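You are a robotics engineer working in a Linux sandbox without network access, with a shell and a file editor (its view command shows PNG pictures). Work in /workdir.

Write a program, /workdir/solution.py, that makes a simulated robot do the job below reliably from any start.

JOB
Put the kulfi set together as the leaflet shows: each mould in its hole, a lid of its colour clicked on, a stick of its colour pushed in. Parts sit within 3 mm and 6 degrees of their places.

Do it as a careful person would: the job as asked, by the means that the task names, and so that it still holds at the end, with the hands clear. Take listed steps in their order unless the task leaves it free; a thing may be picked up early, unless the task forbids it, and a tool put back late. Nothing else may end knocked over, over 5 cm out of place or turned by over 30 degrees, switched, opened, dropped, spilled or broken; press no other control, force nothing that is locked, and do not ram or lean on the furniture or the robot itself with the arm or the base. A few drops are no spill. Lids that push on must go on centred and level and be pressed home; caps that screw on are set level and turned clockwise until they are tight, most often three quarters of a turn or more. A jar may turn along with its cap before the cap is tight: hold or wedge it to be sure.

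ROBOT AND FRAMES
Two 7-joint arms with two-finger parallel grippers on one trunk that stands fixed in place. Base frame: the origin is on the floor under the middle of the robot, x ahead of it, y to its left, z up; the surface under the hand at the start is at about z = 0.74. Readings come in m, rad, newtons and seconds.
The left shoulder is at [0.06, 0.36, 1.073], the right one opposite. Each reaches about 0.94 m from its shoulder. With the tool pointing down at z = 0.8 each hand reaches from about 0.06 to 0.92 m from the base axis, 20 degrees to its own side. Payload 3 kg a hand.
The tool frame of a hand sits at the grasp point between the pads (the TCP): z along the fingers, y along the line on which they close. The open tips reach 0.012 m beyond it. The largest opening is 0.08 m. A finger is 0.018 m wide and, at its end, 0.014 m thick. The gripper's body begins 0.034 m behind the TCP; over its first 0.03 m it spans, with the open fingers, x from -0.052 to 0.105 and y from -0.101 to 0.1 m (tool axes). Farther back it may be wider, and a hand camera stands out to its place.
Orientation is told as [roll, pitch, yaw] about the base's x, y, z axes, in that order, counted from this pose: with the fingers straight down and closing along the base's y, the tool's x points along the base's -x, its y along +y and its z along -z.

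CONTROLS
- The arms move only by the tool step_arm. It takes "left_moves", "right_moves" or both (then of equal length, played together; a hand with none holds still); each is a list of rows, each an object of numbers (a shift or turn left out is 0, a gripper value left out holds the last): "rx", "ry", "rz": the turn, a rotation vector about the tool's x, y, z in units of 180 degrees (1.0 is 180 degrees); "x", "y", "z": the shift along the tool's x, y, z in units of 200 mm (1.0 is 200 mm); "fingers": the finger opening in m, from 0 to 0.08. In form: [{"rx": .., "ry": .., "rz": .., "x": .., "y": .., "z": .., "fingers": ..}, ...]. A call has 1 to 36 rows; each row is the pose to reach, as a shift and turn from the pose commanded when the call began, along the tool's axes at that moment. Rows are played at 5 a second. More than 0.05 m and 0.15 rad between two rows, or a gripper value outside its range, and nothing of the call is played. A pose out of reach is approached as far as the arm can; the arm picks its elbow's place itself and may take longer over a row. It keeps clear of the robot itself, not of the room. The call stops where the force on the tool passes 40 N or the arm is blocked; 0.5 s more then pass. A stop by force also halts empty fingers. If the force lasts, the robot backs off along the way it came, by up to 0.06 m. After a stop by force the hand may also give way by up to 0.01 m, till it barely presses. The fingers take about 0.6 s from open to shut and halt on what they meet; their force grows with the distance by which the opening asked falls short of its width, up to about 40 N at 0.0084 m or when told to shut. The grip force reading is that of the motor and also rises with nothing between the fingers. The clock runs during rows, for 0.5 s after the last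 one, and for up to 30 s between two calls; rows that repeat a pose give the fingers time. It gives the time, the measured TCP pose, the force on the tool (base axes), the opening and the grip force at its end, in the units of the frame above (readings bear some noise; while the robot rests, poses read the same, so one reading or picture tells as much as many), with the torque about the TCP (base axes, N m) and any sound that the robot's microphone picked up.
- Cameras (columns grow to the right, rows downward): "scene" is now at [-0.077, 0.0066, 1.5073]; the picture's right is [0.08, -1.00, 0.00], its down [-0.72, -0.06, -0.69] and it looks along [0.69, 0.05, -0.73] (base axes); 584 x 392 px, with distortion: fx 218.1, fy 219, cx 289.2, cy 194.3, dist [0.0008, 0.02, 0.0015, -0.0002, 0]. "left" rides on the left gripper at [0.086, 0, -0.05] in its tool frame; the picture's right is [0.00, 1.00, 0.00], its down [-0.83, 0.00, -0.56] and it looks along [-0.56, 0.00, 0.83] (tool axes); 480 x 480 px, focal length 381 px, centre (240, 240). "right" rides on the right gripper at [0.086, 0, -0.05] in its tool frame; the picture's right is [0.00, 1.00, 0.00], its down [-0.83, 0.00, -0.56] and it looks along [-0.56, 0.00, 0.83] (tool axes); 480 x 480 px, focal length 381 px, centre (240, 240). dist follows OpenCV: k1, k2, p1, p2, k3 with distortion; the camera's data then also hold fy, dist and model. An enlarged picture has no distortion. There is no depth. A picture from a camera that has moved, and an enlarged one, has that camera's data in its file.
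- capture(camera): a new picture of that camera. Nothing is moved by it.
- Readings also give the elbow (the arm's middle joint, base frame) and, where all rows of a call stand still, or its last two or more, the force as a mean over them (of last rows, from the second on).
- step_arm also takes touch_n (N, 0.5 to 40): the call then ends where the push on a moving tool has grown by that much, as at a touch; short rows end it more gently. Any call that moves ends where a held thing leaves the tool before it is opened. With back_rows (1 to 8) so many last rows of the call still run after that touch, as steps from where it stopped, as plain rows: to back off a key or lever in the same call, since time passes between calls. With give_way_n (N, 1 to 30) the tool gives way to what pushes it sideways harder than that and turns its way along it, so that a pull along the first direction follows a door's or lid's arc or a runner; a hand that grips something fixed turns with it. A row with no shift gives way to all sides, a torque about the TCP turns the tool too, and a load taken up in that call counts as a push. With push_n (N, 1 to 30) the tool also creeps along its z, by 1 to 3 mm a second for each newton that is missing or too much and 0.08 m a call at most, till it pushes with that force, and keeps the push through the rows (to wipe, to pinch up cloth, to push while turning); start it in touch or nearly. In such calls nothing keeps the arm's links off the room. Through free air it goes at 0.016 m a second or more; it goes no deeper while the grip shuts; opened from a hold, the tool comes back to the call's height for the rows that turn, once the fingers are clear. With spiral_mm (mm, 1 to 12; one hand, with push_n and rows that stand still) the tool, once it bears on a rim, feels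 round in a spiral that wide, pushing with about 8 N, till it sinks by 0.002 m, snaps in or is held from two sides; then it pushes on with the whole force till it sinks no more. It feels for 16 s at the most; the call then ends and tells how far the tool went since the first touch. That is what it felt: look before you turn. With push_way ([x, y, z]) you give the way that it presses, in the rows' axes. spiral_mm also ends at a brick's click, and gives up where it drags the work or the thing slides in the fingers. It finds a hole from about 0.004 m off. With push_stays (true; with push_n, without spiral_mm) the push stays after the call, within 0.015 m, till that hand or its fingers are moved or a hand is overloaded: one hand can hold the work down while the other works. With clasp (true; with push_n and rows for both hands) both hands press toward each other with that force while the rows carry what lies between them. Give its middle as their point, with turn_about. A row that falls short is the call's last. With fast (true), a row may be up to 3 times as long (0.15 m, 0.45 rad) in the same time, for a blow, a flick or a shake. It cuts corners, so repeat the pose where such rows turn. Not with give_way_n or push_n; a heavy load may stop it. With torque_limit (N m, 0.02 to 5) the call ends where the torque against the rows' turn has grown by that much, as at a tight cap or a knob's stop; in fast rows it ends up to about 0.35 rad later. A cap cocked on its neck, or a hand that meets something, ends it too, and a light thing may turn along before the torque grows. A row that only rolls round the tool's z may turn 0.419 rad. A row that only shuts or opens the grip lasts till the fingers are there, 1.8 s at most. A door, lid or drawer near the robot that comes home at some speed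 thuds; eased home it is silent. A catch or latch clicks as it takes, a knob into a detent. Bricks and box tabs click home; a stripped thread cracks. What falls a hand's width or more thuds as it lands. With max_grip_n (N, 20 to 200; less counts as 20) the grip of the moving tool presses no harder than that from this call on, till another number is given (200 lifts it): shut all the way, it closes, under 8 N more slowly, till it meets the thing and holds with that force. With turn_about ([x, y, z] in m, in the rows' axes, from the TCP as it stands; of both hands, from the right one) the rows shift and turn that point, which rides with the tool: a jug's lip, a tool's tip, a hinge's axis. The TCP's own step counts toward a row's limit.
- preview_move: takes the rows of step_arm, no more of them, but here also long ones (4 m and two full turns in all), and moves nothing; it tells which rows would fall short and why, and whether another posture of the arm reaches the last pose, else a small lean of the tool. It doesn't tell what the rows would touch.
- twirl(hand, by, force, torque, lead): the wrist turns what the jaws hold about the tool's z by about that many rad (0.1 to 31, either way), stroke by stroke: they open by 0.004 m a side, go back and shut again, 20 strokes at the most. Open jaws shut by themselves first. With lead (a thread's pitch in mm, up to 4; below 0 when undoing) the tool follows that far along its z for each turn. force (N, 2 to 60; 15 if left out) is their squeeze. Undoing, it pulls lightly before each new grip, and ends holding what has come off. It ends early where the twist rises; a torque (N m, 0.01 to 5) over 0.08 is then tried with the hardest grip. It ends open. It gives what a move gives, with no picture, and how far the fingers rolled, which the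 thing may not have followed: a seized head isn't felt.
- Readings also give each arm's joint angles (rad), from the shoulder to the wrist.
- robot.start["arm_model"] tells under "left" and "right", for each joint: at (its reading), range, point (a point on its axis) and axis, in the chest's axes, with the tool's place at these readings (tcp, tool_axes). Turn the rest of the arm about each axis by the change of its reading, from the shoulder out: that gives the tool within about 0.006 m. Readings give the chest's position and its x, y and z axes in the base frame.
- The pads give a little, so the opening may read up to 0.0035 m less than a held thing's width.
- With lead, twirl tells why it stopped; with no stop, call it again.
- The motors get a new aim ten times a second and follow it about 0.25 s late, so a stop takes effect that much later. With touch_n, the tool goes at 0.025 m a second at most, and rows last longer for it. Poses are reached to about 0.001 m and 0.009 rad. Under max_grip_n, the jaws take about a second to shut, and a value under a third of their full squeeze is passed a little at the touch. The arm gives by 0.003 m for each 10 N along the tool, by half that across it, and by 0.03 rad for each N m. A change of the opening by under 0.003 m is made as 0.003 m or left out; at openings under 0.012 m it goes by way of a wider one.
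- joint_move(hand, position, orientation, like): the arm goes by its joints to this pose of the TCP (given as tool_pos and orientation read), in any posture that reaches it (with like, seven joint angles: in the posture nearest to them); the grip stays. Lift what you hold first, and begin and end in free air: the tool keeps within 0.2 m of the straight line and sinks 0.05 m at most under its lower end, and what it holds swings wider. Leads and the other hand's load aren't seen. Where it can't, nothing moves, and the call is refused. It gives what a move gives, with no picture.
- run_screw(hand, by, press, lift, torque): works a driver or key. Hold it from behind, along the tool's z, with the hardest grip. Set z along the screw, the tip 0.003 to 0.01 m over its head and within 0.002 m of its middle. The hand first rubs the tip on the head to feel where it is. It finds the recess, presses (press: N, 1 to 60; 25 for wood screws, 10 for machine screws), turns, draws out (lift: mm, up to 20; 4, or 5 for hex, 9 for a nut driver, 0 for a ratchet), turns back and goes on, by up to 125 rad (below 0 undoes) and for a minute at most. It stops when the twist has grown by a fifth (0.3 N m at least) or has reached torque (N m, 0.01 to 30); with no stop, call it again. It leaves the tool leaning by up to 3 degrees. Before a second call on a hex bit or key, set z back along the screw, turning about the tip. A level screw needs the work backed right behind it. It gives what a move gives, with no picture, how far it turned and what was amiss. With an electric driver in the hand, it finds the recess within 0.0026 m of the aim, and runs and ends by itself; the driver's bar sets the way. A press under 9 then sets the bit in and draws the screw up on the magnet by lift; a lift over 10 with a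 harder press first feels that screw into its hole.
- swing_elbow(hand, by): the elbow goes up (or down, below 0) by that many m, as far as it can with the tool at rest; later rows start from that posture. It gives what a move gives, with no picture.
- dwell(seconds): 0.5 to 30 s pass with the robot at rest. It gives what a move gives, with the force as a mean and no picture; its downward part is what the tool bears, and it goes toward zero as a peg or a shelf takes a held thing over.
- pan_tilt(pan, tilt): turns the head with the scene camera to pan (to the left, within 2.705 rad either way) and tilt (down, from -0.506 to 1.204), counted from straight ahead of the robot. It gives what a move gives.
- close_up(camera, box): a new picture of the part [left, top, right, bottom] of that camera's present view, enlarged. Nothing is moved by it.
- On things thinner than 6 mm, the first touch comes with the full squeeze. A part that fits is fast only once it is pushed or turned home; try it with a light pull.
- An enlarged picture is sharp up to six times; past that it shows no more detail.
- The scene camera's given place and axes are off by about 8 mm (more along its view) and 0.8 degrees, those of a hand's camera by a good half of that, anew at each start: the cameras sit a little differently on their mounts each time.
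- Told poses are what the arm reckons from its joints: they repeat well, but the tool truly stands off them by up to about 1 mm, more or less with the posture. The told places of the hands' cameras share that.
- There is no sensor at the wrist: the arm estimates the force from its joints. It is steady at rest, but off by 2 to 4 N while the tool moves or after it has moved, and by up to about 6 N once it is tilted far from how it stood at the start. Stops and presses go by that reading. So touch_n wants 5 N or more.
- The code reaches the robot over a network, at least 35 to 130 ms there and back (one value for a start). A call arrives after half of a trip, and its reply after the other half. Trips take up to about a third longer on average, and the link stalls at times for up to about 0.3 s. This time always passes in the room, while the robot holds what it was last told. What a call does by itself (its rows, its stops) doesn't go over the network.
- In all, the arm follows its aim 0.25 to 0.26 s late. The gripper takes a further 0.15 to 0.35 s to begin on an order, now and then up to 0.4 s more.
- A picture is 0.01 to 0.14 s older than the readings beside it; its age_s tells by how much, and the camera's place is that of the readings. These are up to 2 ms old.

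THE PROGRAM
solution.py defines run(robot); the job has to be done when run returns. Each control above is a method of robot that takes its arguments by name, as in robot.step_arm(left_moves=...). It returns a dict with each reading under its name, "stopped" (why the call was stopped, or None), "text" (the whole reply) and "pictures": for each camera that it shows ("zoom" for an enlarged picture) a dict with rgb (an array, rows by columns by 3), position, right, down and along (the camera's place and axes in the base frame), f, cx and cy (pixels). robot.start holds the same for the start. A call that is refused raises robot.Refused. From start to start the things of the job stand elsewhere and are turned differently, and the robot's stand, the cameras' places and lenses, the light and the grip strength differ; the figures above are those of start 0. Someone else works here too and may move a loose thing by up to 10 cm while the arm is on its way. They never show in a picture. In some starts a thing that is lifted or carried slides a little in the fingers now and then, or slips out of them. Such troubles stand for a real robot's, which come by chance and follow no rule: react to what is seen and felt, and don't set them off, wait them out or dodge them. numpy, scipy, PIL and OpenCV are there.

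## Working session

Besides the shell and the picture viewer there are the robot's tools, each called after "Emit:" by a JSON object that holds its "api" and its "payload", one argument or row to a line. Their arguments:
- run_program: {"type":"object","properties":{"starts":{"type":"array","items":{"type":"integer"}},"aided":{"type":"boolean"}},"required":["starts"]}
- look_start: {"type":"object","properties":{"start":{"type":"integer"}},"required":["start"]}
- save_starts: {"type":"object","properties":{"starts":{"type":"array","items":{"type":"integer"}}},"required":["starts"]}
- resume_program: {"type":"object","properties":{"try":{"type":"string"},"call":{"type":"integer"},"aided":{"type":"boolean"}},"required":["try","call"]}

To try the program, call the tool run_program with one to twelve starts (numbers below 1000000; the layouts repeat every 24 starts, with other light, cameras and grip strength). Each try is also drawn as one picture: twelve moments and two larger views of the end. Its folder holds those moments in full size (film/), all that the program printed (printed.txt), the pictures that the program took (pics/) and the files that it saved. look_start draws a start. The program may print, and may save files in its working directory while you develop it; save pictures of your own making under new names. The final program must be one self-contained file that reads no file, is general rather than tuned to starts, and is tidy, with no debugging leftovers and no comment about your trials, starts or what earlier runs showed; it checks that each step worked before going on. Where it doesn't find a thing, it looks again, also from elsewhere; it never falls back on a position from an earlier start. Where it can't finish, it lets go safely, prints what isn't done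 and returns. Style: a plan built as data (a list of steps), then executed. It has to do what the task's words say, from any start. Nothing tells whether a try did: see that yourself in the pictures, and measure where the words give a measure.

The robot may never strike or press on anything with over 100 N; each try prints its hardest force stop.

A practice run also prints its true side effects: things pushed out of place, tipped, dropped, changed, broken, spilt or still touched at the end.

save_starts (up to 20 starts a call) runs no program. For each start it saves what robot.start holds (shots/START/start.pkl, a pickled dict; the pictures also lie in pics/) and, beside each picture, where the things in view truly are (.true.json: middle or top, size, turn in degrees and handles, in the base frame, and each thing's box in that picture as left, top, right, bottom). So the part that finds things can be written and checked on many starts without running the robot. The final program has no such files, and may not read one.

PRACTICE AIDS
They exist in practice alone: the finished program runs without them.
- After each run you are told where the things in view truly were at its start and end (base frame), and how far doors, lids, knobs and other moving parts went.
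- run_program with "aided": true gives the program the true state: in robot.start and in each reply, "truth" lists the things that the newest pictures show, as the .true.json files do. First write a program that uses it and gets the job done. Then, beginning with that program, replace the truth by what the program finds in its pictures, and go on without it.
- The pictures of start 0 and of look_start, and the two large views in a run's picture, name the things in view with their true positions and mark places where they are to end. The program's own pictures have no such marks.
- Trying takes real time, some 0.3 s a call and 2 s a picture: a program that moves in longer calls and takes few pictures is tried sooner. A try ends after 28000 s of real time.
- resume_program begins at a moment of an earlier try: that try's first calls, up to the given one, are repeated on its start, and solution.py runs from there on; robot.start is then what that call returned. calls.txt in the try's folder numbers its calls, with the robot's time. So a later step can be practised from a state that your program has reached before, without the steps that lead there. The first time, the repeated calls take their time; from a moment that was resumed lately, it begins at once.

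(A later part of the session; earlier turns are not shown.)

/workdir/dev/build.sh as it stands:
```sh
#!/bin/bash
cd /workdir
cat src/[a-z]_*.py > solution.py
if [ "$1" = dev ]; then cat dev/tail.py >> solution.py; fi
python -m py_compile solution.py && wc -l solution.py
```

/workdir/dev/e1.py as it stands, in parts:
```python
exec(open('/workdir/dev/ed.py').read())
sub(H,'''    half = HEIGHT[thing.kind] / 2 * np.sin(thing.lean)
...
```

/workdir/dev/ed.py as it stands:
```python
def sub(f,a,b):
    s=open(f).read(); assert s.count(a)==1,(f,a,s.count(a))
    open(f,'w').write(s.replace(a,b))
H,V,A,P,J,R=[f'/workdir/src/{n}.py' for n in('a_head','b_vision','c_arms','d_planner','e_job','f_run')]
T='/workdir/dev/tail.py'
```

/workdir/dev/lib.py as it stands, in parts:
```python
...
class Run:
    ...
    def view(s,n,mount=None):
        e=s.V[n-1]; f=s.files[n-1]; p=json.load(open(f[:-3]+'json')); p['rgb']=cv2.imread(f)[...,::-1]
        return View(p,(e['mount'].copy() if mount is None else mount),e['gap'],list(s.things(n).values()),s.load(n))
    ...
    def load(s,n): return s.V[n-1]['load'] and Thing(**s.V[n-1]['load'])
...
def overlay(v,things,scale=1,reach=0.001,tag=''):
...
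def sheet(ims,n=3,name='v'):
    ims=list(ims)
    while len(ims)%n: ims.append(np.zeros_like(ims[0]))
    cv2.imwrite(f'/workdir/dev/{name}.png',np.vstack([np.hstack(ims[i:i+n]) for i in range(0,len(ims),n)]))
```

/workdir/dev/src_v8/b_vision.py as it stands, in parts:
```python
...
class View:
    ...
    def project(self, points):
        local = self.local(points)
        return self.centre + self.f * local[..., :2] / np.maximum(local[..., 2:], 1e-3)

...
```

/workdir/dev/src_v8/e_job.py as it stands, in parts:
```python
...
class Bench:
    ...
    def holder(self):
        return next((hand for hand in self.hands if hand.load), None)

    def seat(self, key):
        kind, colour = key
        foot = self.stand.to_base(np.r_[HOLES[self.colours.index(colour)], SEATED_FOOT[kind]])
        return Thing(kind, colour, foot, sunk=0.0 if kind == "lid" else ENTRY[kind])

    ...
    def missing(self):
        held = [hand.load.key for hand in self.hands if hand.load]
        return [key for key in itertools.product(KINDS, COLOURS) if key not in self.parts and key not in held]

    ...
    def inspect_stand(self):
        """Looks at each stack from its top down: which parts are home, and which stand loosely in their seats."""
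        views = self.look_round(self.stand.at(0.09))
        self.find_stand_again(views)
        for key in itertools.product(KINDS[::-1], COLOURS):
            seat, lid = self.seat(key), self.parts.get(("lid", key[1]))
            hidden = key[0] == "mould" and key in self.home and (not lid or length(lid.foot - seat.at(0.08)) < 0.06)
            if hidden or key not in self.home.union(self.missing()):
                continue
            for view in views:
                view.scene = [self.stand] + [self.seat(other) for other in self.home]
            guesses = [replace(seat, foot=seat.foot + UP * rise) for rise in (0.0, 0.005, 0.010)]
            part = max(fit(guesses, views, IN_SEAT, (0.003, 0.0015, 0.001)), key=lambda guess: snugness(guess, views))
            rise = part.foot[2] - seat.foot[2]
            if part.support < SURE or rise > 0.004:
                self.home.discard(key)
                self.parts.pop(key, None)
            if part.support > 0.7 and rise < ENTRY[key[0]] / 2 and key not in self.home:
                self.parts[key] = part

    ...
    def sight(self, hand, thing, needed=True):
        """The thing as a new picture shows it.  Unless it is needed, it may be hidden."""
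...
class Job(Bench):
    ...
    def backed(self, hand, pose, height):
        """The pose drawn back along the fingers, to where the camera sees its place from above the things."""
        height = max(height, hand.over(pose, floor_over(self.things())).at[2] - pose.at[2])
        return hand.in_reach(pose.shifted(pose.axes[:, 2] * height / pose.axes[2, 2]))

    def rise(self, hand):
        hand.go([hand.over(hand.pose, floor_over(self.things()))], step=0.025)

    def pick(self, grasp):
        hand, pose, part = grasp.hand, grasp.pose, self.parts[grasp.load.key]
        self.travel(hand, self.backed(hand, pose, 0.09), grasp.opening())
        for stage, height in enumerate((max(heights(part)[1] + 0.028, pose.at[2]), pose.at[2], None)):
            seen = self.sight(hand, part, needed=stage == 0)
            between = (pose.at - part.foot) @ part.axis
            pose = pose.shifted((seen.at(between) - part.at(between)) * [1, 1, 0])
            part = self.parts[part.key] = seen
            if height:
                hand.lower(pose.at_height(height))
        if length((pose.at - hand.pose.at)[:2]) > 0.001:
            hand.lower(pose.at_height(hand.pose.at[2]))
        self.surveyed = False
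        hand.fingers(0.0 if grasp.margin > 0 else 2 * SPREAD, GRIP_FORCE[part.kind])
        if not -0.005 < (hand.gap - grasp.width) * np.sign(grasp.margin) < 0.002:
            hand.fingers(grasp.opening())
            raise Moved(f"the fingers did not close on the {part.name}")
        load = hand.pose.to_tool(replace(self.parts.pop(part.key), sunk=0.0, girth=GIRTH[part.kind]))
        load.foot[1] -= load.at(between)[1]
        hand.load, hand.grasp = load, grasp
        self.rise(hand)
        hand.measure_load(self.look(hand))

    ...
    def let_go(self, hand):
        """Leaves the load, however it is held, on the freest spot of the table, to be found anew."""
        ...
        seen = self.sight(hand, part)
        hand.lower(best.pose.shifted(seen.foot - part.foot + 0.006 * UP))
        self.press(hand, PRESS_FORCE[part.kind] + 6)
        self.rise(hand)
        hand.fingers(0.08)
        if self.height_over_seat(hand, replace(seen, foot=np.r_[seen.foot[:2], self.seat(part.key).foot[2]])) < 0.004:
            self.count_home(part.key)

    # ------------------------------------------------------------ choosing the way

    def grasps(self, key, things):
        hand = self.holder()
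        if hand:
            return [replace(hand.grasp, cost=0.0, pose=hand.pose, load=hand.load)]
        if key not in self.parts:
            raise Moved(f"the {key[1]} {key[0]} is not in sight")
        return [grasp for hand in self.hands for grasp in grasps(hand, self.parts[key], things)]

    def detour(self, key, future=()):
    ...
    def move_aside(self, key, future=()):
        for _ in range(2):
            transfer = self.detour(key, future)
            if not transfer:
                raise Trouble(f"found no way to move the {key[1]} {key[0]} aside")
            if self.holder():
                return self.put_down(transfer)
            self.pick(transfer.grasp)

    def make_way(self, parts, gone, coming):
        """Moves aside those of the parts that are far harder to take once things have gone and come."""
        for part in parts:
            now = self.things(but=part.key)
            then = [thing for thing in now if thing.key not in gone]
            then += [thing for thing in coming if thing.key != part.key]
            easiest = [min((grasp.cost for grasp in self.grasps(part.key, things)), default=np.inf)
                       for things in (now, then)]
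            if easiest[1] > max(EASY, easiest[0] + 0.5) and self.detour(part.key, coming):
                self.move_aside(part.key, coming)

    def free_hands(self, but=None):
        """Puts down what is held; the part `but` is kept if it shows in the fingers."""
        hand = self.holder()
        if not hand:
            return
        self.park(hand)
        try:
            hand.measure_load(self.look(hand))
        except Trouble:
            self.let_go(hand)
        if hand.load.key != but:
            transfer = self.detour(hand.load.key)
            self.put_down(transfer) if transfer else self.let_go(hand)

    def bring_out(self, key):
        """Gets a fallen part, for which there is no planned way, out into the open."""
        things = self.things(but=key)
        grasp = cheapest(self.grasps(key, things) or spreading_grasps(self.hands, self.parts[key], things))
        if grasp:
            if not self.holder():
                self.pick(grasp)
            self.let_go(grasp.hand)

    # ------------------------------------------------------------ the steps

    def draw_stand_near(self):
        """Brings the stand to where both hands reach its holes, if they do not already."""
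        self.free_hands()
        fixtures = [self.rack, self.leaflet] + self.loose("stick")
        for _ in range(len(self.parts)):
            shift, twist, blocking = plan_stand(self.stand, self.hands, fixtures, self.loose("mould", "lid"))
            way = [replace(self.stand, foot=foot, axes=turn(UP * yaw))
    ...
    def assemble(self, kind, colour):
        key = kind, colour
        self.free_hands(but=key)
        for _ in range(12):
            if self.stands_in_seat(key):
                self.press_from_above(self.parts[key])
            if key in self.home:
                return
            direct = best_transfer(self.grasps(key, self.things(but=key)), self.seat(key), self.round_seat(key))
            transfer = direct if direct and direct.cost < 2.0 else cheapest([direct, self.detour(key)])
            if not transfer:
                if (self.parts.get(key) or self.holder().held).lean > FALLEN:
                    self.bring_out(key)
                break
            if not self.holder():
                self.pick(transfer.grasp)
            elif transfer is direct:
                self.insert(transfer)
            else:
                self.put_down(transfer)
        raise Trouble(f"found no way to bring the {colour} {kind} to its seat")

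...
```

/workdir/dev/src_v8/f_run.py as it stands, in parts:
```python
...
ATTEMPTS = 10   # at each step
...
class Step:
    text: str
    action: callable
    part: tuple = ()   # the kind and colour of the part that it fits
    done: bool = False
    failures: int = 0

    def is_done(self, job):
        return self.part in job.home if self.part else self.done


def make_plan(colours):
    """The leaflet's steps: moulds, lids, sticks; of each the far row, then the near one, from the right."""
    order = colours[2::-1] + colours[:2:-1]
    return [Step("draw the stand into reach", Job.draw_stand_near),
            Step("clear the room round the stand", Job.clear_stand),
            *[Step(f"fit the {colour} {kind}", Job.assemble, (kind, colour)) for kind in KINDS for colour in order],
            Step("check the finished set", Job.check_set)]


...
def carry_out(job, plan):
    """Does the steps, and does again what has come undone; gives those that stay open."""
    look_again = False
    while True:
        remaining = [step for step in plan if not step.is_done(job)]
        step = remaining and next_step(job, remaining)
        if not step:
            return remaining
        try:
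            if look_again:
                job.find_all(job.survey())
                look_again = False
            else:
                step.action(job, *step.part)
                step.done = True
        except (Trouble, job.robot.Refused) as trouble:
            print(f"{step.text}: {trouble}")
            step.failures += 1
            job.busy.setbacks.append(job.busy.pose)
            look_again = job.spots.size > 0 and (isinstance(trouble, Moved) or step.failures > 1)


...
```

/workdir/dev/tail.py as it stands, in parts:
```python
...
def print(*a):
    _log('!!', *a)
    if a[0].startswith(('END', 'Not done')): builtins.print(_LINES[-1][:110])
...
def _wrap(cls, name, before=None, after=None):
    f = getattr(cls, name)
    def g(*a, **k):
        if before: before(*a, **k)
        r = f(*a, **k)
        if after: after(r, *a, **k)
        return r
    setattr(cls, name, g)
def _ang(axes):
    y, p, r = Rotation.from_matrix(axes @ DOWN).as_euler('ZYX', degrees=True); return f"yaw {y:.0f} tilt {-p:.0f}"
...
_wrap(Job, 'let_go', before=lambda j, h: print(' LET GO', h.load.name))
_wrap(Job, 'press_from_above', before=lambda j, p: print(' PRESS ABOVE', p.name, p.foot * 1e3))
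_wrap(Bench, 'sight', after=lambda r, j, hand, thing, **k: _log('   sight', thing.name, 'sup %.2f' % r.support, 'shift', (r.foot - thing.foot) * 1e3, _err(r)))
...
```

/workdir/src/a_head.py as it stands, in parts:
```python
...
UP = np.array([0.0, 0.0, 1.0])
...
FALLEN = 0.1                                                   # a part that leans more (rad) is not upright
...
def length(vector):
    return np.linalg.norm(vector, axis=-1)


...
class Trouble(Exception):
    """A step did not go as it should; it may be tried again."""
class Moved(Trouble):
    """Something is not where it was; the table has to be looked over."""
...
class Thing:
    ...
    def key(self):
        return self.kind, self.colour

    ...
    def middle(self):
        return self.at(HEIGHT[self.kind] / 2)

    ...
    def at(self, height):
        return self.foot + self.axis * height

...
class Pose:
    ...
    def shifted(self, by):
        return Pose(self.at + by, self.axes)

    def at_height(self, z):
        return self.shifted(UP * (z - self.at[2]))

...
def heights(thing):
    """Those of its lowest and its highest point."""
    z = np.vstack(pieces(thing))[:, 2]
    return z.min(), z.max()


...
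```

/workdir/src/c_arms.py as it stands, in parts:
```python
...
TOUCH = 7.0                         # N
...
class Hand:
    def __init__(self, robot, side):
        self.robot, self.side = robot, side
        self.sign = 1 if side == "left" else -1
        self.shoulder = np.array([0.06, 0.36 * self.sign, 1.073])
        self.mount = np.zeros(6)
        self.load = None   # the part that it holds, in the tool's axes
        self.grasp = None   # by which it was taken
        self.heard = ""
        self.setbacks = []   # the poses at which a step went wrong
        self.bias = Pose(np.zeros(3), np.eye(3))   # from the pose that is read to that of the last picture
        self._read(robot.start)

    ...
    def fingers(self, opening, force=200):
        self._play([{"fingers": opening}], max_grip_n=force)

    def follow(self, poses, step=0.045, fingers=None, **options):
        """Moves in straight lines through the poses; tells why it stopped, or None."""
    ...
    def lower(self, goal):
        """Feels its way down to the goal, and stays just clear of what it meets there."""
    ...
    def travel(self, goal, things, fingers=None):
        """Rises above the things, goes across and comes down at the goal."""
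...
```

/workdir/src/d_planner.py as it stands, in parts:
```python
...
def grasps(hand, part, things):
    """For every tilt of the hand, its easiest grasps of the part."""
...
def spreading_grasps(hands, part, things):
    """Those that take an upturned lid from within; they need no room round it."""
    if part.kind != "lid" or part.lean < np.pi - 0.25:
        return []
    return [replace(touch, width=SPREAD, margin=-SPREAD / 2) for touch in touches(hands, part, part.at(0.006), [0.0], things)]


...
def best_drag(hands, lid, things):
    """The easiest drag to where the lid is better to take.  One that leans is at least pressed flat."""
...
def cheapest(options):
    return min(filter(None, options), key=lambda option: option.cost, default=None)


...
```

```bash
cd /workdir; cat > /tmp/e3.py <<'E'
exec(open('/workdir/dev/ed.py').read())
sub(J,'''            hidden = key[0] == "mould" and key in self.home and (not lid or length(lid.foot - seat.at(0.08)) < 0.06)
            if hidden or key not in self.home.union(self.missing()):
''','''            covered = length(lid.foot - seat.at(0.08)) < 0.06 if lid else ("lid", key[1]) in self.missing()
            if (key[0] == "mould" and key in self.home and covered) or key not in self.home.union(self.missing()):
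''')
sub(J,'''        hand.load, hand.grasp = load, grasp
''','''        hand.load, hand.grasp, hand.mishaps = load, grasp, 0
''')
sub(A,'''        self.setbacks = []   # the poses at which a step went wrong
''','''        self.setbacks = []   # the poses at which a step went wrong
        self.mishaps = 0   # how many of them came with the present load
''')
sub(R,'''            job.busy.setbacks.append(job.busy.pose)
''','''            job.busy.setbacks.append(job.busy.pose)
            job.busy.mishaps += 1
''')
sub(J,'''    # ------------------------------------------------------------ choosing the way
''','''    def drag(self, drag):
        """Sets the shut fingertips on a lid and slides it along; it has to be found anew."""
        hand, pose, lid = drag.touch.hand, drag.touch.pose, self.parts[drag.touch.load.key]
        self.travel(hand, self.backed(hand, pose, 0.09), 0.08)
        pose = pose.shifted((self.sight(hand, lid).middle - lid.middle) * [1, 1, 0])
        hand.fingers(0.0)
        hand.lower(pose.at_height(heights(lid)[1] + 0.025))
        self.surveyed = False
        del self.parts[lid.key]
        if hand.follow([pose.shifted(-0.02 * UP)], step=0.002, touch_n=TOUCH):
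            hand.follow([hand.pose] * 4 + [hand.pose.shifted(drag.shift)], step=0.006,
                        push_n=TOUCH, push_way=(-UP @ hand.pose.axes).tolist())
        self.rise(hand)
        raise Moved(f"the {lid.name} had to be pushed")

    # ------------------------------------------------------------ choosing the way
''')
sub(J,'''        return [grasp for hand in self.hands for grasp in grasps(hand, self.parts[key], things)]
''','''        snug = [replace(thing, girth=0.88) if thing.key in self.home else thing for thing in things]
        for near in (things, snug):   # if need be, the seated parts give way a little
            found = [grasp for hand in self.hands for grasp in grasps(hand, self.parts[key], near)]
            if found:
                break
        return found
''')
sub(J,'''            if not transfer:
                raise Trouble(f"found no way to move the {key[1]} {key[0]} aside")
''','''            if not transfer:
                self.bring_out(key)
                raise Trouble(f"found no way to move the {key[1]} {key[0]} aside")
''')
sub(J,'''                self.move_aside(part.key, coming)

''','''                self.move_aside(part.key, coming)
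            elif np.isinf(easiest[1]):
                self.bring_out(part.key)

''')
sub(J,'''        """Puts down what is held; the part `but` is kept if it shows in the fingers."""''',
'''        """Puts down what is held; the part `but` is kept if it shows in the fingers and gives little trouble."""''')
sub(J,'''        except Trouble:
            self.let_go(hand)
''','''        except Trouble:
            self.let_go(hand)
        if hand.mishaps > 3:
            self.let_go(hand)
''')
s=open(J).read()
a=s.index('    def bring_out'); b=s.index('    # ------------------------------------------------------------ the steps')
s=s[:a]+'''    def bring_out(self, key):
        """Gets a lid or a fallen part, for which there is no planned way, out into the open if it can."""
        part, things = self.parts.get(key) or self.holder().held, self.things(but=key)
        if part.kind != "lid" and part.lean < FALLEN:
            return
        grasp = cheapest(self.grasps(key, things) or spreading_grasps(self.hands, part, things))
        if grasp:
            if not self.holder():
                self.pick(grasp)
            self.let_go(grasp.hand)
        drag = part.kind == "lid" and best_drag(self.hands, part, things)
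        if drag:
            self.drag(drag)

'''+s[b:]
open(J,'w').write(s)
sub(J,'''                if (self.parts.get(key) or self.holder().held).lean > FALLEN:
                    self.bring_out(key)
''','''                self.bring_out(key)
''')
sub(R,'''    done: bool = False
''','''    needed: bool = True   # else the job goes on if it fails
    done: bool = False
''')
sub(R,'''        return self.part in job.home if self.part else self.done
''','''        return self.part in job.home if self.part else self.done or (self.failures >= ATTEMPTS and not self.needed)
''')
sub(R,'Job.draw_stand_near),','Job.draw_stand_near, needed=False),')
sub(R,'Job.clear_stand),','Job.clear_stand, needed=False),')
sub(T,'''_wrap(Job, 'press_from_above\'''','''_wrap(Job, 'drag', before=lambda j, d: print(' DRAG', d.touch.load.name, d.touch.hand.side, 'cost %.1f' % d.cost, _ang(d.touch.pose.axes), j.parts[d.touch.load.key].middle * 1e3, 'by', d.shift * 1e3))
_wrap(Job, 'press_from_above\'''')
E
python /tmp/e3.py; cat > dev/x_one.py <<'E'

_mp3 = make_plan
def make_plan(colours):
    return [s for s in _mp3(colours) if s.part == ONLY]
E
(cat dev/x_one.py; echo "ONLY=('lid','yellow')") > /tmp/x.py; python dev/resume.py 035_start80 173 /tmp/x.py; grep -n "capture" runs/035_start80/calls.txt | sed -n 170,174p
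```

```text
2050 solution.py
call 406
400:400 711.9 s capture
402:402 714.3 s capture
404:404 717.3 s capture
406:406 726.4 s capture
408:408 729.0 s capture
```

Emit:
{"api": "resume_program", "payload": {
  "try": "035_start80",
  "call": 406,
  "aided": true
}}

```text
start 80: the program ran to its end; ended at 1579 s after 428 calls; force stops 1, the hardest at 40 N; side effects: none; picture: runs/036_start80/film.png
truly, at the start (base frame, m): kulfi stand middle [0.778, 0.086, 0.765], turned 54.0 degrees; red mould middle [0.772, 0.362, 0.78], turned -24.0 degrees; red stick middle [0.501, 0.101, 0.791], turned -91.0 degrees; yellow mould middle [0.515, 0.434, 0.78], turned 86.0 degrees; yellow stick middle [0.502, 0.236, 0.791], turned -91.0 degrees; green mould middle [0.67, 0.511, 0.78], turned 70.0 degrees; green stick middle [0.5, 0.056, 0.791], turned -91.0 degrees; blue mould middle [0.579, 0.069, 0.78], turned -36.0 degrees; blue stick middle [0.501, 0.146, 0.791], turned -91.0 degrees; pink mould middle [0.779, 0.279, 0.78], turned -140.0 degrees; pink stick middle [0.5, 0.011, 0.791], turned -91.0 degrees; purple mould middle [0.635, 0.281, 0.78], turned -83.0 degrees; purple stick middle [0.502, 0.191, 0.791], turned -91.0 degrees; red lid middle [0.639, -0.183, 0.749], turned -93.0 degrees; yellow lid middle [0.849, -0.1, 0.749], turned 51.0 degrees; green lid middle [0.764, -0.244, 0.749], turned -145.0 degrees
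truly, at the end (base frame, m): kulfi stand middle [0.689, 0.058, 0.765], turned 95.0 degrees; red mould middle [0.719, 0.13, 0.788], turned -44.0 degrees; red stick middle [0.501, 0.101, 0.791], turned -91.0 degrees; yellow mould middle [0.725, 0.061, 0.788], turned 56.0 degrees; yellow stick middle [0.502, 0.236, 0.791], turned -91.0 degrees; green mould middle [0.73, -0.008, 0.788], turned 30.0 degrees; green stick middle [0.5, 0.056, 0.791], turned -91.0 degrees; blue mould middle [0.649, 0.124, 0.788], turned -66.0 degrees; blue stick middle [0.501, 0.146, 0.791], turned -91.0 degrees; pink mould middle [0.654, 0.056, 0.788], turned -140.0 degrees; pink stick middle [0.5, 0.011, 0.791], turned -91.0 degrees; purple mould middle [0.66, -0.015, 0.788], turned -82.0 degrees; purple stick middle [0.502, 0.191, 0.791], turned -91.0 degrees; red lid middle [0.639, -0.183, 0.749], turned -93.0 degrees; yellow lid middle [0.79, -0.003, 0.749], turned 134.0 degrees; green lid middle [0.73, -0.008, 0.829], turned -160.0 degrees
[1579s p193] !! Not done: fit the yellow lid
[1579s p193] !! END cpu 171 home 7
```

```bash
cd /workdir; grep -v "seated sup" runs/036_start80/log.txt | cut -c1-200 | head -70
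```

```text
[768s p12] FIND ALL
[774s p12]    unwind right [-1.051, -0.703, 0.407, 2.538, 0.269, 1.274, -0.815]
[794s p18]    found; weak [] missing [] home 7
[794s p18] LEARNT ['red', 'yellow', 'green', 'blue', 'pink', 'purple'] [[-3.1, -1.5, -2.4, -5.1, 6.8, 5.8], [0.5, 2.5, -5.1, 2.5, -3.7, -8.2]]
[794s p18]    sup [0.92, 0.75, 0.0, 0.96, 0.95, 0.97, 0.94, 0.85, 0.87, 0.85, 0.86, 0.82, 0.79, 0.0, 0.0, 0.0, 0.0, 0.0, 0.0, 0.0, 0.89]
[794s p18] !!  DRAG yellow lid left cost 1.1 yaw 170 tilt -10 [803.1  19.3 757.2] by [ 20.8 118.2   0. ]
[817s p19]    sight yellow lid sup 0.66 shift [-0.8  0.2 -1.2] err[0.2 0.4 7. ]
[828s p19]    stop touch 7.0 heard None z 0.7647 F [0.5, 1.7, 2.1] gap 0.0
[834s p19]    stop stopped in row 25 (left hand): the force on the tool passed its limit at 40 N (the readings are from after the stop); the commanded pose is now the measured one None heard None z 0.
[835s p19] !! fit the yellow lid: the yellow lid had to be pushed
[876s p31] FIND ALL
[909s p37]    unwind left [0.211, -0.812, -0.625, 2.525, -0.449, 1.349, -0.141]
[940s p43]    unwind right [-2.468, 1.148, 2.269, 2.471, -0.777, 1.616, 0.175]
[964s p49] !! SEARCH ('lid', 'yellow') ('sup 0.75 lean 12', array([791.1,  -1.7, 759. ]), 'err[ 1.1  1.3 10. ]', 180)
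[964s p49]    found; weak [] missing [] home 7
[964s p49] !! fit the yellow lid: found no way to bring the yellow lid to its seat
[1012s p61] FIND ALL
[1036s p67]    found; weak [] missing [] home 7
[1036s p67] !! fit the yellow lid: found no way to bring the yellow lid to its seat
[1083s p79] FIND ALL
[1108s p85]    found; weak [('pink stick', 0.7)] missing [] home 7
[1108s p85] !! fit the yellow lid: found no way to bring the yellow lid to its seat
[1138s p91]    unwind left [0.126, -0.77, -0.562, 2.529, -0.387, 1.319, -0.199]
[1164s p97] FIND ALL
[1170s p97]    unwind right [-1.061, -0.707, 0.415, 2.541, 0.281, 1.276, -0.82]
[1190s p103]    found; weak [] missing [] home 7
[1190s p103] !! fit the yellow lid: found no way to bring the yellow lid to its seat
[1237s p115] FIND ALL
[1262s p121]    found; weak [] missing [] home 7
[1262s p121] !! fit the yellow lid: found no way to bring the yellow lid to its seat
[1310s p133] FIND ALL
[1335s p139]    found; weak [] missing [] home 7
[1335s p139] !! fit the yellow lid: found no way to bring the yellow lid to its seat
[1366s p145]    unwind left [0.145, -0.777, -0.578, 2.527, -0.403, 1.326, -0.187]
[1392s p151] FIND ALL
[1398s p151]    unwind right [-1.063, -0.707, 0.419, 2.536, 0.274, 1.278, -0.822]
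[1419s p157]    found; weak [] missing [] home 7
[1419s p157] !! fit the yellow lid: found no way to bring the yellow lid to its seat
[1466s p169] FIND ALL
[1491s p175]    found; weak [] missing [] home 7
[1491s p175] !! fit the yellow lid: found no way to bring the yellow lid to its seat
[1522s p181]    unwind left [-0.077, -0.702, -0.407, 2.539, -0.267, 1.274, -0.316]
[1541s p187] FIND ALL
[1565s p193]    found; weak [] missing [] home 7
[1565s p193] !! fit the yellow lid: found no way to bring the yellow lid to its seat
[1579s p193] !! Not done: fit the yellow lid
[1579s p193] !! END cpu 171 home 7
```

```bash
cd /workdir; grep "40 N" runs/036_start80/log.txt | cut -c150-400; grep -n "" runs/036_start80/calls.txt | sed -n 455,480p | cut -c1-200; cat dev/t49.py; cat dev/lib.py; ls runs/036_start80/pics | head -5
```

```text
d pose is now the measured one None heard None z 0.7540 F [0.4, 1.5, 1.7] gap 0.0058
455:455 835.2 s step_arm
456:456 840.5 s step_arm
457:457 842.4 s step_arm
458:458 842.5 s capture
459:459 845.0 s step_arm
460:460 845.1 s capture
461:461 847.5 s step_arm
462:462 847.6 s capture
463:463 850.1 s step_arm
464:464 850.2 s capture
465:465 852.7 s step_arm
466:466 852.8 s capture
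467:467 855.5 s step_arm
468:468 855.6 s capture
469:469 858.9 s step_arm
470:470 863.5 s step_arm
471:471 863.6 s capture
472:472 866.2 s step_arm
473:473 866.3 s capture
474:474 868.4 s step_arm
475:475 868.5 s capture
476:476 871.0 s step_arm
477:477 871.1 s capture
478:478 873.6 s step_arm
479:479 873.7 s capture
480:480 876.4 s step_arm
exec(open('/workdir/dev/lib.py').read())
ims=[]
for run,ns in (('031_start65',(110,112)),('031_start66',(92,)),('031_start67',(144,146)),('031_start68',(159,161)),('031_start71',(92,160))):
    r=Run(run)
    for n in ns: ims.append(overlay(r.view(n),[],tag=f'{run} {n}'))
sheet(ims)
import sys,pickle,time,glob,json,os
exec(''.join(open(f).read() for f in sorted(glob.glob('/workdir/src/[a-z]_*.py'))))
np.set_printoptions(precision=2,suppress=True,linewidth=170)
class Run:
    def __init__(s,name):
        s.dir=glob.glob(f'/workdir/runs/{name}*')[0]
        s.V=pickle.load(open(s.dir+'/views.pkl','rb'))
        s.files=[f for f in sorted(glob.glob(s.dir+'/pics/*.png'),key=lambda f:int(os.path.basename(f).split('_')[0])) if not os.path.basename(f).startswith('000_')]
    def view(s,n,mount=None):
        e=s.V[n-1]; f=s.files[n-1]; p=json.load(open(f[:-3]+'json')); p['rgb']=cv2.imread(f)[...,::-1]
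        return View(p,(e['mount'].copy() if mount is None else mount),e['gap'],list(s.things(n).values()),s.load(n))
    def mounts(s): return {e['side']:e['mount'].copy() for e in s.V}
    def things(s,n): return {t.name:t for t in (Thing(**d) for d in s.V[n-1]['things'])}
    def load(s,n): return s.V[n-1]['load'] and Thing(**s.V[n-1]['load'])
    def truth(s,n): return s.V[n-1]['truth']
def overlay(v,things,scale=1,reach=0.001,tag=''):
    im=cv2.resize(np.uint8(np.clip(v.rgb*110,0,255))[...,::-1],None,fx=scale,fy=scale,interpolation=cv2.INTER_CUBIC).copy()
    for t in things:
        if t.kind in('rack','leaflet'): continue
        P,n,o,ok=find_edges(t,v,reach)
        if len(P)==0: continue
        for p,k in zip(v.project(P),ok):
            cv2.circle(im,tuple(np.int32(np.round((p+0.5)*scale-0.5))),1,(255,255,0) if k else (0,0,255),-1)
    im=im[::-1,::-1].copy(); cv2.putText(im,str(tag),(5,im.shape[0]-8),0,0.6,(0,255,255),1)
    return im
def sheet(ims,n=3,name='v'):
    ims=list(ims)
    while len(ims)%n: ims.append(np.zeros_like(ims[0]))
    cv2.imwrite(f'/workdir/dev/{name}.png',np.vstack([np.hstack(ims[i:i+n]) for i in range(0,len(ims),n)]))
454_left.json
454_left.png
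456_left.json
456_left.png
458_left.json
```

```bash
cd /workdir; sed -n '/^def find_paint/,$p' src/b_vision.py; cat dev/t52.py
```

```text
def find_paint(colour, views, maps):
    """Points where the pictures agree on something of this colour, the likeliest first."""
    levels = TABLE + np.arange(0.006, 0.12, 0.008)
    scores = np.array([votes(views, maps, colour, [(0.004, z)]) for z in levels])
    blurred = np.array([cv2.GaussianBlur(score, (0, 0), 3) for score in scores])
    return [grid_point(row, column, levels[blurred[:, row, column].argmax()])
            for row, column in peaks(blurred.max(0), 3, 0.12)]


def find_fallen(key, point, views, maps):
    """The pose, however it is turned, in which a part near the point best covers its paint."""
    part = Thing(*key, point)
    sights = []
    for view, labels in zip(views, maps):
        near = view.covered(point + np.array(list(itertools.product((-0.06, 0.06), repeat=3))))
        paint = (labels == LABEL[part.colour]) & near
        if paint.sum() > 40:
            worth = np.select([paint, labels == GREY, view.labels == LABEL[part.colour]], [1, -1, 0], -0.25)
            sights.append((view, 4 * worth[::2, ::2] / paint.sum()))
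    if len(sights) < 2:
        return None
    clouds = [np.vstack([circle(*c, 16) for c in piece]) for piece in SHAPES[part.kind]]

    def cover(guess):
        placed = [guess.to_base(cloud) for cloud in clouds]
        total = 0
        for view, worth in sights:
            mask = np.zeros(worth.shape, np.uint8)
            for cloud in placed:
                flat = np.clip(view.project(cloud), -999, 999)
                cv2.fillConvexPoly(mask, cv2.convexHull(np.int32(8 * flat)), 1, shift=4)
            total += worth[mask > 0].sum()
        return total / len(sights) - 100 * max(0, TABLE - 0.003 - np.vstack(placed)[:, 2].min())

    def climbed(guess, steps):
        best = cover(guess)
        for step in steps:
            for _ in range(6):
                start = guess
                for change in np.vstack([np.eye(5), -np.eye(5)]) * step:
                    other = part.posed(guess.middle + change[:3], unit(guess.axes @ np.r_[30 * change[3:], 1]))
                    score = cover(other)
                    if score > best:
                        guess, best = other, score
                if guess is start:
                    break
        return guess

    axes = [heading(yaw) * np.sin(lean) + UP * np.cos(lean) for lean in np.linspace(0, np.pi, 5)
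            for yaw in np.linspace(0, 2 * np.pi, round(1 + 9 * np.sin(lean)), endpoint=False)]
    rough = sorted((climbed(part.posed(point, axis), (0.010, 0.005)) for axis in axes), key=cover)
    guesses = [climbed(guess, (0.003, 0.002, 0.001)) for guess in rough[-5:]]
    if part.kind == "lid":   # its plate looks the same from both sides
        guesses += [replace(lid, foot=lid.at(LID_PLATE), axes=swing(UP, -lid.axis)) for lid in guesses]
    guesses = fit(guesses, views, [0.004, 0.004, 0.004, 0.15, 0.15, 0.15], (0.004, 0.003, 0.0015, 0.001))
    return max(guesses, key=lambda guess: guess.support + cover(guess))


def stray_paint(view, point):
    """Whether a picture shows, close to the point, a part's colour where no such part is known."""
    labels = paint_maps([view], view.scene)[0]
    near = view.covered(np.r_[point[:2], TABLE] + np.vstack([circle(0.09, 0.0), circle(0.06, 0.03)]))
    stray = near & np.isin(labels, [LABEL[colour] for colour in COLOURS])
    width = max(5, round(0.008 * view.f / view.local(point)[2]))
    return cv2.erode(np.uint8(stray), np.ones((width, width)), borderValue=0).any()


exec(open('/workdir/dev/lib2.py').read())
import re
def cases(pat):
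  for f in sorted(sum([glob.glob(f'/workdir/runs/{p}*/log.txt') for p in pat],[])):
    far=None; cnt=0
    for l in open(f):
        m=re.match(r'\[\d+s p(\d+)\] (.*)',l)
        if m[2].startswith('FIND ALL'): far=int(m[1])
        q=re.match(r"!! SEARCH \('(\w+)', '(\w+)'\)",m[2])
        if q and cnt<2: cnt+=1; yield f.split('/')[3],far,int(m[1]),(q[1],q[2]),m[2]
for run,a,n,key,l in cases(sys.argv[1:]):
    r=Run(run); j=state(r,a); j.parts.pop(key,None); name=f'{key[1]} {key[0]}'
    if run=='031_start68':
        if key[0]=='mould': continue
        j.count_home(('mould','yellow'))
    far=[r.view(k) for k in range(a-11,a+1)]; close=[r.view(k) for k in range(n-5,n+1)]
    t=next((r.truth(k).get(name) for k in range(n-5,n+1) if r.truth(k).get(name)),None)
    P=find_paint(key[1],far,paint_maps(far,j.things()))
    if not P: print(run,n,name,'no paint'); continue
    p=min(P,key=lambda p:length(p-t['centre'])) if t else P[0]
    for v in close: v.scene=j.things()
    t0=time.time(); q=find_fallen(key,p,close,paint_maps(close,j.things()))
    print(run,n,name,q and ('sup %.2f lean %.0f'%(q.support,np.degrees(q.lean)),t and ((q.middle-t['centre'])*1e3,t.get('tilt'))),'%.0fs'%(time.time()-t0),flush=True)
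```

```bash
cd /workdir; cat > dev/t59.py <<'E'
exec(open('/workdir/dev/lib2.py').read())
ims=[]
r=Run('036_start80')
for n in range(44,50):
    v=r.view(n); t=r.things(50)['yellow lid']
    im=overlay(v,[t],scale=2,tag=n); c=(479-v.project(t.middle[None])[0])*2
    x,y=np.clip(c,200,760).astype(int); ims.append(im[y-200:y+200,x-200:x+200])
sheet(ims)
E
python dev/t59.py; sed -n '1,330p' src/b_vision.py
```

```text
# ---------------------------------------------------------------- pictures

CAMERA_AT = np.array([0.0865, 0.0, -0.05])   # in the tool's axes
CAMERA_AXES = np.array([[0, -0.8269, -0.5623], [1, 0, 0], [0, -0.5623, 0.8269]])
GRID = 0.002
SURE = 0.5   # the support that shows a thing to be there


class View:
    """A hand camera's picture; `mount` is that camera's error (shift, turn) in its own axes.

    `scene` lists the things that may hide one another; `load` is what the hand holds.
    """

    def __init__(self, picture, mount, gap, scene=(), load=None):
        self.mount, self.scene = mount, scene
        self.f = picture["f"]
        self.centre = np.array([picture["cx"], picture["cy"]]) - 0.5
        self.told_at = np.array(picture["position"], float)
        told = np.array([picture[k] for k in ("right", "down", "along")], float).T
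        self.told_axes = Rotation.from_matrix(told).as_matrix()
        tool = Rotation.from_matrix(told @ CAMERA_AXES.T).as_matrix()
        self.tool = Pose(self.told_at - tool @ CAMERA_AT, tool)
        self.gap, self.held = gap, load and self.tool.to_base(load)
        self.rgb = self._balanced(picture["rgb"])
        self.labels, self.tints = self._labelled(1.0), self._labelled(0.55)
        self._blind = None, None

    @property
    def at(self):
        return self.told_at + self.told_axes @ self.mount[:3]

    @property
    def axes(self):
        return self.told_axes @ turn(self.mount[3:])

    @property
    def blind(self):
        """Mask of what the fingers hide."""
        mount, mask = self._blind
        if mask is None or np.abs(mount - self.mount).max() > 0.0005:
            self._blind = mount, mask = self.mount.copy(), self._fingers()
        return mask

    @property
    def masked(self):
        """Mask of what the fingers and their load hide."""
        return self.blind | self.covered(*pieces(self.held)) if self.held else self.blind

    def holds(self, key):
        return bool(self.held) and self.held.key == key

    def local(self, points):
        return (points - self.at) @ self.axes

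    def project(self, points):
        local = self.local(points)
        return self.centre + self.f * local[..., :2] / np.maximum(local[..., 2:], 1e-3)

    def on_plane(self, pixels, z):
        rays = np.c_[(np.atleast_2d(pixels) - self.centre) / self.f, np.ones(np.size(pixels) // 2)]
        rays = rays @ self.axes.T
        return self.at + rays * (z - self.at[2]) / rays[:, 2:]

    def from_above(self, image, z, fill):
        """The image laid onto the level plane at z, over the work area (rows x, columns y)."""
        corner = np.array([WORK_AREA[0], WORK_AREA[2], z]) - self.at
        lens = np.array([[self.f, 0, self.centre[0]], [0, self.f, self.centre[1]], [0, 0, 1]])
        warp = lens @ self.axes.T @ np.array([[0, GRID, 0], [GRID, 0, 0], corner]).T
        size = (round((WORK_AREA[3] - WORK_AREA[2]) / GRID), round((WORK_AREA[1] - WORK_AREA[0]) / GRID))
        flat = cv2.warpPerspective(image, warp, size, borderValue=fill,
                                   flags=cv2.INTER_NEAREST | cv2.WARP_INVERSE_MAP)
        depth = warp[2, 0] * np.arange(size[0]) + warp[2, 1] * np.arange(size[1])[:, None] + warp[2, 2]
        flat[depth < 0.02] = fill
        return flat

    def covered(self, *clouds):
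        """Mask of the convex hulls of some clouds of points, as far as they are before the camera."""
        mask = np.zeros(self.labels.shape, np.uint8)
        for cloud in clouds:
            cloud = cloud[self.local(cloud)[:, 2] > 0.01]
            if len(cloud):
                cv2.fillConvexPoly(mask, cv2.convexHull(np.int32(np.round(self.project(cloud)))), 1)
        return mask > 0

    def shows(self, points, key):
        """Which of the points of a thing are in the picture, neither hidden nor in front of their own colour."""
        others = [thing for thing in self.scene if thing.key != key]
        blind = self.blind if self.holds(key) else self.masked
        blind = blind | self.covered(*[piece for thing in others if thing.colour == key[1] for piece in pieces(thing)])
        clear = sample(np.uint8(blind), self.project(points)[:, None], 1)[:, 0] == 0
        clear &= self.local(points)[:, 2] > 0.03
        if clear.any() and others:
            rays = self.at - points[clear]
            steps = np.arange(0.003, 0.2, 0.006)[:, None, None]
            along = points[clear] + unit(rays) * np.minimum(steps, length(rays)[:, None])
            clear[clear] = clearance(along, others, 1e-4).min(0) > 0
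        return clear

    @staticmethod
    def _balanced(rgb):
        rgb = rgb.astype(np.float32)
        some = rgb[::4, ::4].reshape(-1, 3) + 1
        some = some[some.min(1) > 35]
        grey = np.ones(3, np.float32) * 100
        for limit in (0.33, 0.12):
            scaled = some / grey
            dull = 1 - scaled.min(1) / scaled.max(1) < limit
            if dull.sum() > 100:
                level = some[dull].mean(1, keepdims=True)
                grey = np.median(some[dull] / level, axis=0) * np.median(level)
        return (rgb / grey).astype(np.float32)

    def _labelled(self, strictness):
        hue, saturation, value = cv2.split(cv2.cvtColor(cv2.GaussianBlur(self.rgb, (0, 0), 0.7),
                                                        cv2.COLOR_RGB2HSV))
        hues, least = np.array(list(PAINTS.values()), np.float32).T
        off = np.abs((hue[..., None] - hues + 180) % 360 - 180)
        nearest = off.argmin(-1)
        painted = (off.min(-1) < 21) & (saturation > strictness * least[nearest]) & (saturation * value > 0.07 * strictness)
        return np.where(painted, nearest + 1, GREY).astype(np.uint8)

    def _fingers(self):
        clouds = []
        for side in (1, -1):
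            for ends in (((0.012, 0.0, 0.015), (-0.007, 0.0, 0.015)),
                         ((-0.007, 0.008, 0.015), (-0.034, 0.016, 0.027))):
                cloud = [[x, side * (self.gap / 2 + y), z] for z, inner, outer in ends
                         for y in (inner, outer) for x in (-0.010, 0.010)]
                clouds.append(self.tool.at + np.array(cloud) @ self.tool.axes.T)
        calibrated = np.any(self.mount)
        margin = 9 if calibrated else 61
        return cv2.dilate(self.covered(*clouds).astype(np.uint8), np.ones((margin, margin))) > 0


def sample(image, pixels, fill=0, smooth=False):
    pixels = np.clip(pixels, -9, 9999).astype(np.float32)
    return cv2.remap(image, pixels[..., 0], pixels[..., 1],
                     cv2.INTER_LINEAR if smooth else cv2.INTER_NEAREST, borderValue=fill)


# ---------------------------------------------------------------- fitting outlines

def silhouette(cloud, view):
    """Points round a convex piece, its outward normals there in the picture, and a test of how far out pixels lie."""
    flat = view.project(cloud)
    start = cv2.convexHull(np.float32(flat), returnPoints=False)[:, 0]
    end = np.roll(start, -1)
    sides = flat[end] - flat[start]
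    lengths = length(sides) + 1e-9
    outward = np.c_[sides[:, 1], -sides[:, 0]] / lengths[:, None]
    ends = np.cumsum(lengths)
    marks = np.arange(0.5, ends[-1], max(2.5, ends[-1] / 160))
    side = np.searchsorted(ends, marks)
    rest = ((ends[side] - marks) / lengths[side])[:, None]
    points = cloud[start[side]] * rest + cloud[end[side]] * (1 - rest)
    return points, outward[side], lambda pixels: (pixels @ outward.T - np.sum(outward * flat[start], 1)).max(1)


def part_outline(part, view):
    """Points on the part's silhouette, and its outward normals there in the picture."""
    points, normals, tests = zip(*[silhouette(cloud, view) for cloud in pieces(part)])
    owners = np.repeat(range(len(points)), list(map(len, points)))
    points, normals = np.vstack(points), np.vstack(normals)
    keep = (points - part.foot) @ part.axis > part.sunk - 1e-6
    for k, outside in enumerate(tests):
        keep &= (owners == k) | (outside(view.project(points)) > 2)
    return points[keep], normals[keep]


def inner_outline(lid, view):
    """The edges inside a lid's silhouette: those of its boss or, seen from below, of its hollow."""
    plate, inner = pieces(lid)
    if (view.at - lid.foot) @ lid.axis < 0:
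        inner = lid.to_base(circle(HOLLOW_RADIUS, 0.0))
    points, normals, _ = silhouette(inner, view)
    inside = silhouette(plate, view)[2](view.project(points)) < -4
    return points[inside], normals[inside]


def mouth_outline(mould, view):
    return silhouette(mould.to_base(circle(MOUTH_RADIUS, HEIGHT["mould"])), view)[:2]


def stand_outline(stand, view):
    """Points on those edges of the stand's top whose walls face away from the camera, with normals."""
    top = HEIGHT["stand"]
    ring = circle(1.0, 0.0, 36)
    points = [np.r_[hole, top] + ring * HOLE_RADIUS for hole in HOLES]
    walls = [-ring] * len(HOLES)
    for k, sign in itertools.product((0, 1), (1, -1)):
        edge = np.full((30, 3), top)
        edge[:, k] = sign * STAND_HALF[k]
        edge[:, 1 - k] = np.linspace(-0.95, 0.95, 30) * STAND_HALF[1 - k]
        points.append(edge)
        walls.append(np.tile(np.eye(3)[k] * sign, (30, 1)))
    points, walls = stand.to_base(np.vstack(points)), np.vstack(walls) @ stand.axes.T
    away = np.sum(walls * unit(points - view.at), axis=1) > -0.03
    points, walls = points[away], walls[away]
    flat = view.project(points)
    along = view.project(points + np.cross(stand.axis, walls) * 1e-3) - flat
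    normals = unit(np.c_[along[:, 1], -along[:, 0]] + 1e-12)
    sides = np.sum(normals * (view.project(points + walls * 1e-3) - flat), axis=1)
    return points, normals * np.where(sides < 0, -1, 1)[:, None]


def find_edges(thing, view, reach):
    """Looks across the thing's outline, up to `reach` (m) to each side, for its true edge.

    Gives the outline's points that show, their normals, how far out (px) the edge lies,
    and whether one was found.
    """
    found = [(np.zeros((0, 3)), np.zeros((0, 2)), np.zeros(0), np.zeros(0, bool))]
    middle = thing.middle
    depth = view.local(middle)[2]
    size = (0.14 if thing.kind == "stand" else 0.05) * view.f / max(depth, 1e-3)
    if depth > 0.055 and np.abs(view.project(middle) - view.centre).max() < view.centre.max() + size:
        outlines = [stand_outline if thing.kind == "stand" else part_outline]
        if thing.kind == "mould" and depth < 0.25 and thing.axis @ unit(view.at - thing.at(0.08)) > 0.2:
            outlines.append(mouth_outline)
        if thing.kind == "lid" and depth < 0.3:
            outlines.append(inner_outline)
        found += [edges_along(outline, thing, view, reach, view.f / depth) for outline in outlines]
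    return [np.concatenate(column) for column in zip(*filter(None, found))]


def edges_along(outline, thing, view, reach, scale):
    points, normals = outline(thing, view)
    if len(points) < 6:
        return None
    paint = LABEL.get(thing.colour, GREY)
    blind = view.blind.astype(np.uint8)
    flat = view.project(points)
    tests = flat[:, None] + normals[:, None] * np.array([-4, 0, 4])[:, None]
    shows = ~sample(blind, tests, 1).any(1) & view.shows(points, thing.key)
    if not view.holds(thing.key):   # another colour may be a part in front of it
        shows &= np.isin(sample(view.labels, tests)[:, 0], (GREY, paint, LABEL["wood"] if paint else GREY))
    if shows.sum() < 6:
        return None
    points, normals, flat = points[shows], normals[shows], flat[shows]

    span = max(3.0, reach * scale)
    pad = max(8, round(0.008 * scale))   # this and the shifts below count half pixels
    steps = np.arange(-2 * np.ceil(span) - pad, 2 * np.ceil(span) + pad + 1) / 2
    line = flat[:, None] + normals[:, None] * steps[:, None]
    aside = normals[:, None, ::-1] * [1, -1]
    colour = sum(sample(view.rgb, line + aside * k, smooth=True) for k in (-1, 0, 1)) / 3
    own = sample(view.labels, line, UNSEEN) == paint
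    tinted = sample(view.tints, line, UNSEEN) == paint
    hidden = sample(blind, line, 1) > 0

    def shifted(values, by):
        return values[:, pad + by:len(steps) - pad + by]

    fall = shifted(colour, -2) - shifted(colour, 2)
    if outline is stand_outline:
        strength = fall.mean(-1)
        right = shifted(own, -6) & (shifted(colour, -6).min(-1) > 0.75)
    elif outline is mouth_outline:
        brightness = cv2.blur(colour.mean(-1), (1, 3))
        inner, outer = shifted(brightness, -2), shifted(brightness, 2)
        strength = (outer - inner) / (inner + outer + 0.3)
        right = shifted(tinted, 2) | shifted(tinted, -3)
    elif outline is inner_outline:
        brightness = cv2.blur(colour.mean(-1), (1, 3))
        inner, outer = shifted(brightness, -3), shifted(brightness, 3)
        strength = np.abs(outer - inner) / (inner + outer + 0.05)
        right = shifted(tinted, -5) | (tinted.mean() > 0.3)
    else:
        chroma = fall - fall.mean(-1, keepdims=True)
        strength = np.linalg.norm(chroma, axis=-1) + 0.5 * np.abs(fall.mean(-1))
        # A mould's glossy wall turns grey toward its outline, so its colour may lie farther in.
        depths = (3, 6, pad // 2, pad) if thing.kind == "mould" else (3, 6)
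        right = np.any([shifted(tinted, -by) for by in depths], axis=0)
        # From close by, a lid's top and the end of a mould may mirror the room altogether.
        if thing.kind != "stick" and scale > 2000 and right.any(1).mean() > 0.3:
            level = (points - thing.foot) @ thing.axis
            right[level > 0.0095 if thing.kind == "lid" else level < 0.02] = True
        right &= ~shifted(own, 4) & ~shifted(own, 7)
    right &= ~shifted(hidden, -4) & ~shifted(hidden, 4) & (strength > 0.035)
    right[:, 1:-1] &= (strength[:, 1:-1] >= strength[:, :-2]) & (strength[:, 1:-1] >= strength[:, 2:])
    right[:, [0, -1]] = False
    steps = steps[pad:-pad]
    score = right * np.sqrt(np.abs(strength)) * np.exp(-0.7 * (steps / span) ** 2)
    rows, best = np.arange(len(points)), np.clip(score.argmax(1), 1, len(steps) - 2)
    before, peak, after = (strength[rows, best + k] for k in (-1, 0, 1))
    between = np.clip(0.25 * (after - before) / np.maximum(2 * peak - before - after, 1e-6), -0.5, 0.5)
    return points, normals, steps[best] + between, score.max(1) > 0


def fit(things, views, slack, reaches=(0.006, 0.003, 0.0015, 0.001), frame=np.eye(3), pivot=None, mounts=False):
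    """Moves copies of the things so that their outlines match the pictures.

    `slack` is how far each may be off: three shifts and three turns along `frame`, or a
    function of the thing that gives these.  They turn about their middles, or about the
    point at the height `pivot` of their axes.  With `mounts`, the cameras' mounts are fitted too.
    """
    things = [replace(thing) for thing in things]
    pivots = [HEIGHT[thing.kind] / 2 if pivot is None else pivot for thing in things]
    cameras = list({id(view.mount): view.mount for view in views}.values()) if mounts else []
    slacks = [slack(thing) if callable(slack) else slack for thing in things]
    slacks += [[0.006] * 3 + [0.012] * 3] * len(cameras)
    stiffness = 1 / np.maximum(np.ravel(slacks), 1e-7) ** 2
    moved = np.r_[np.zeros(6 * len(things)), np.ravel(cameras)]
    for reach in reaches:
        blocks = []
        for (k, thing), view in itertools.product(enumerate(things), views):
            points, normals, offsets, found = find_edges(thing, view, reach)
            if found.sum() < 6:
                continue
            points, normals, local = points[found], normals[found], view.local(points[found])
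            slope = np.c_[normals, -np.sum(normals * local[:, :2], axis=1) / local[:, 2]]
            slope *= view.f / local[:, 2:]
            in_base = slope @ view.axes.T
            arms = points - thing.at(pivots[k])
            rows = np.c_[in_base @ frame, np.cross(arms, in_base) @ frame]
            columns = np.arange(6) + 6 * k
            for c, camera in enumerate(cameras):
                if camera is view.mount:
                    rows = np.c_[rows, -slope, -np.cross(local, slope)]
                    columns = np.r_[columns, np.arange(6) + 6 * (len(things) + c)]
            spread = max(0.6, 0.35 * reach * view.f / local[:, 2].mean())
            blocks.append((rows, columns, offsets[found], spread))
        step = np.zeros(len(moved))
        for softness in (3, 1.5, 1, 1):
            matrix, pull = np.diag(stiffness), -stiffness * moved
            for rows, columns, offsets, spread in blocks:
                misses = (offsets - rows @ step[columns]) / (spread * softness)
                weights = min(1, 40 / len(rows)) / spread ** 2 / (1 + misses ** 2) ** 2
                matrix[np.ix_(columns, columns)] += rows.T @ (rows * weights[:, None])
```

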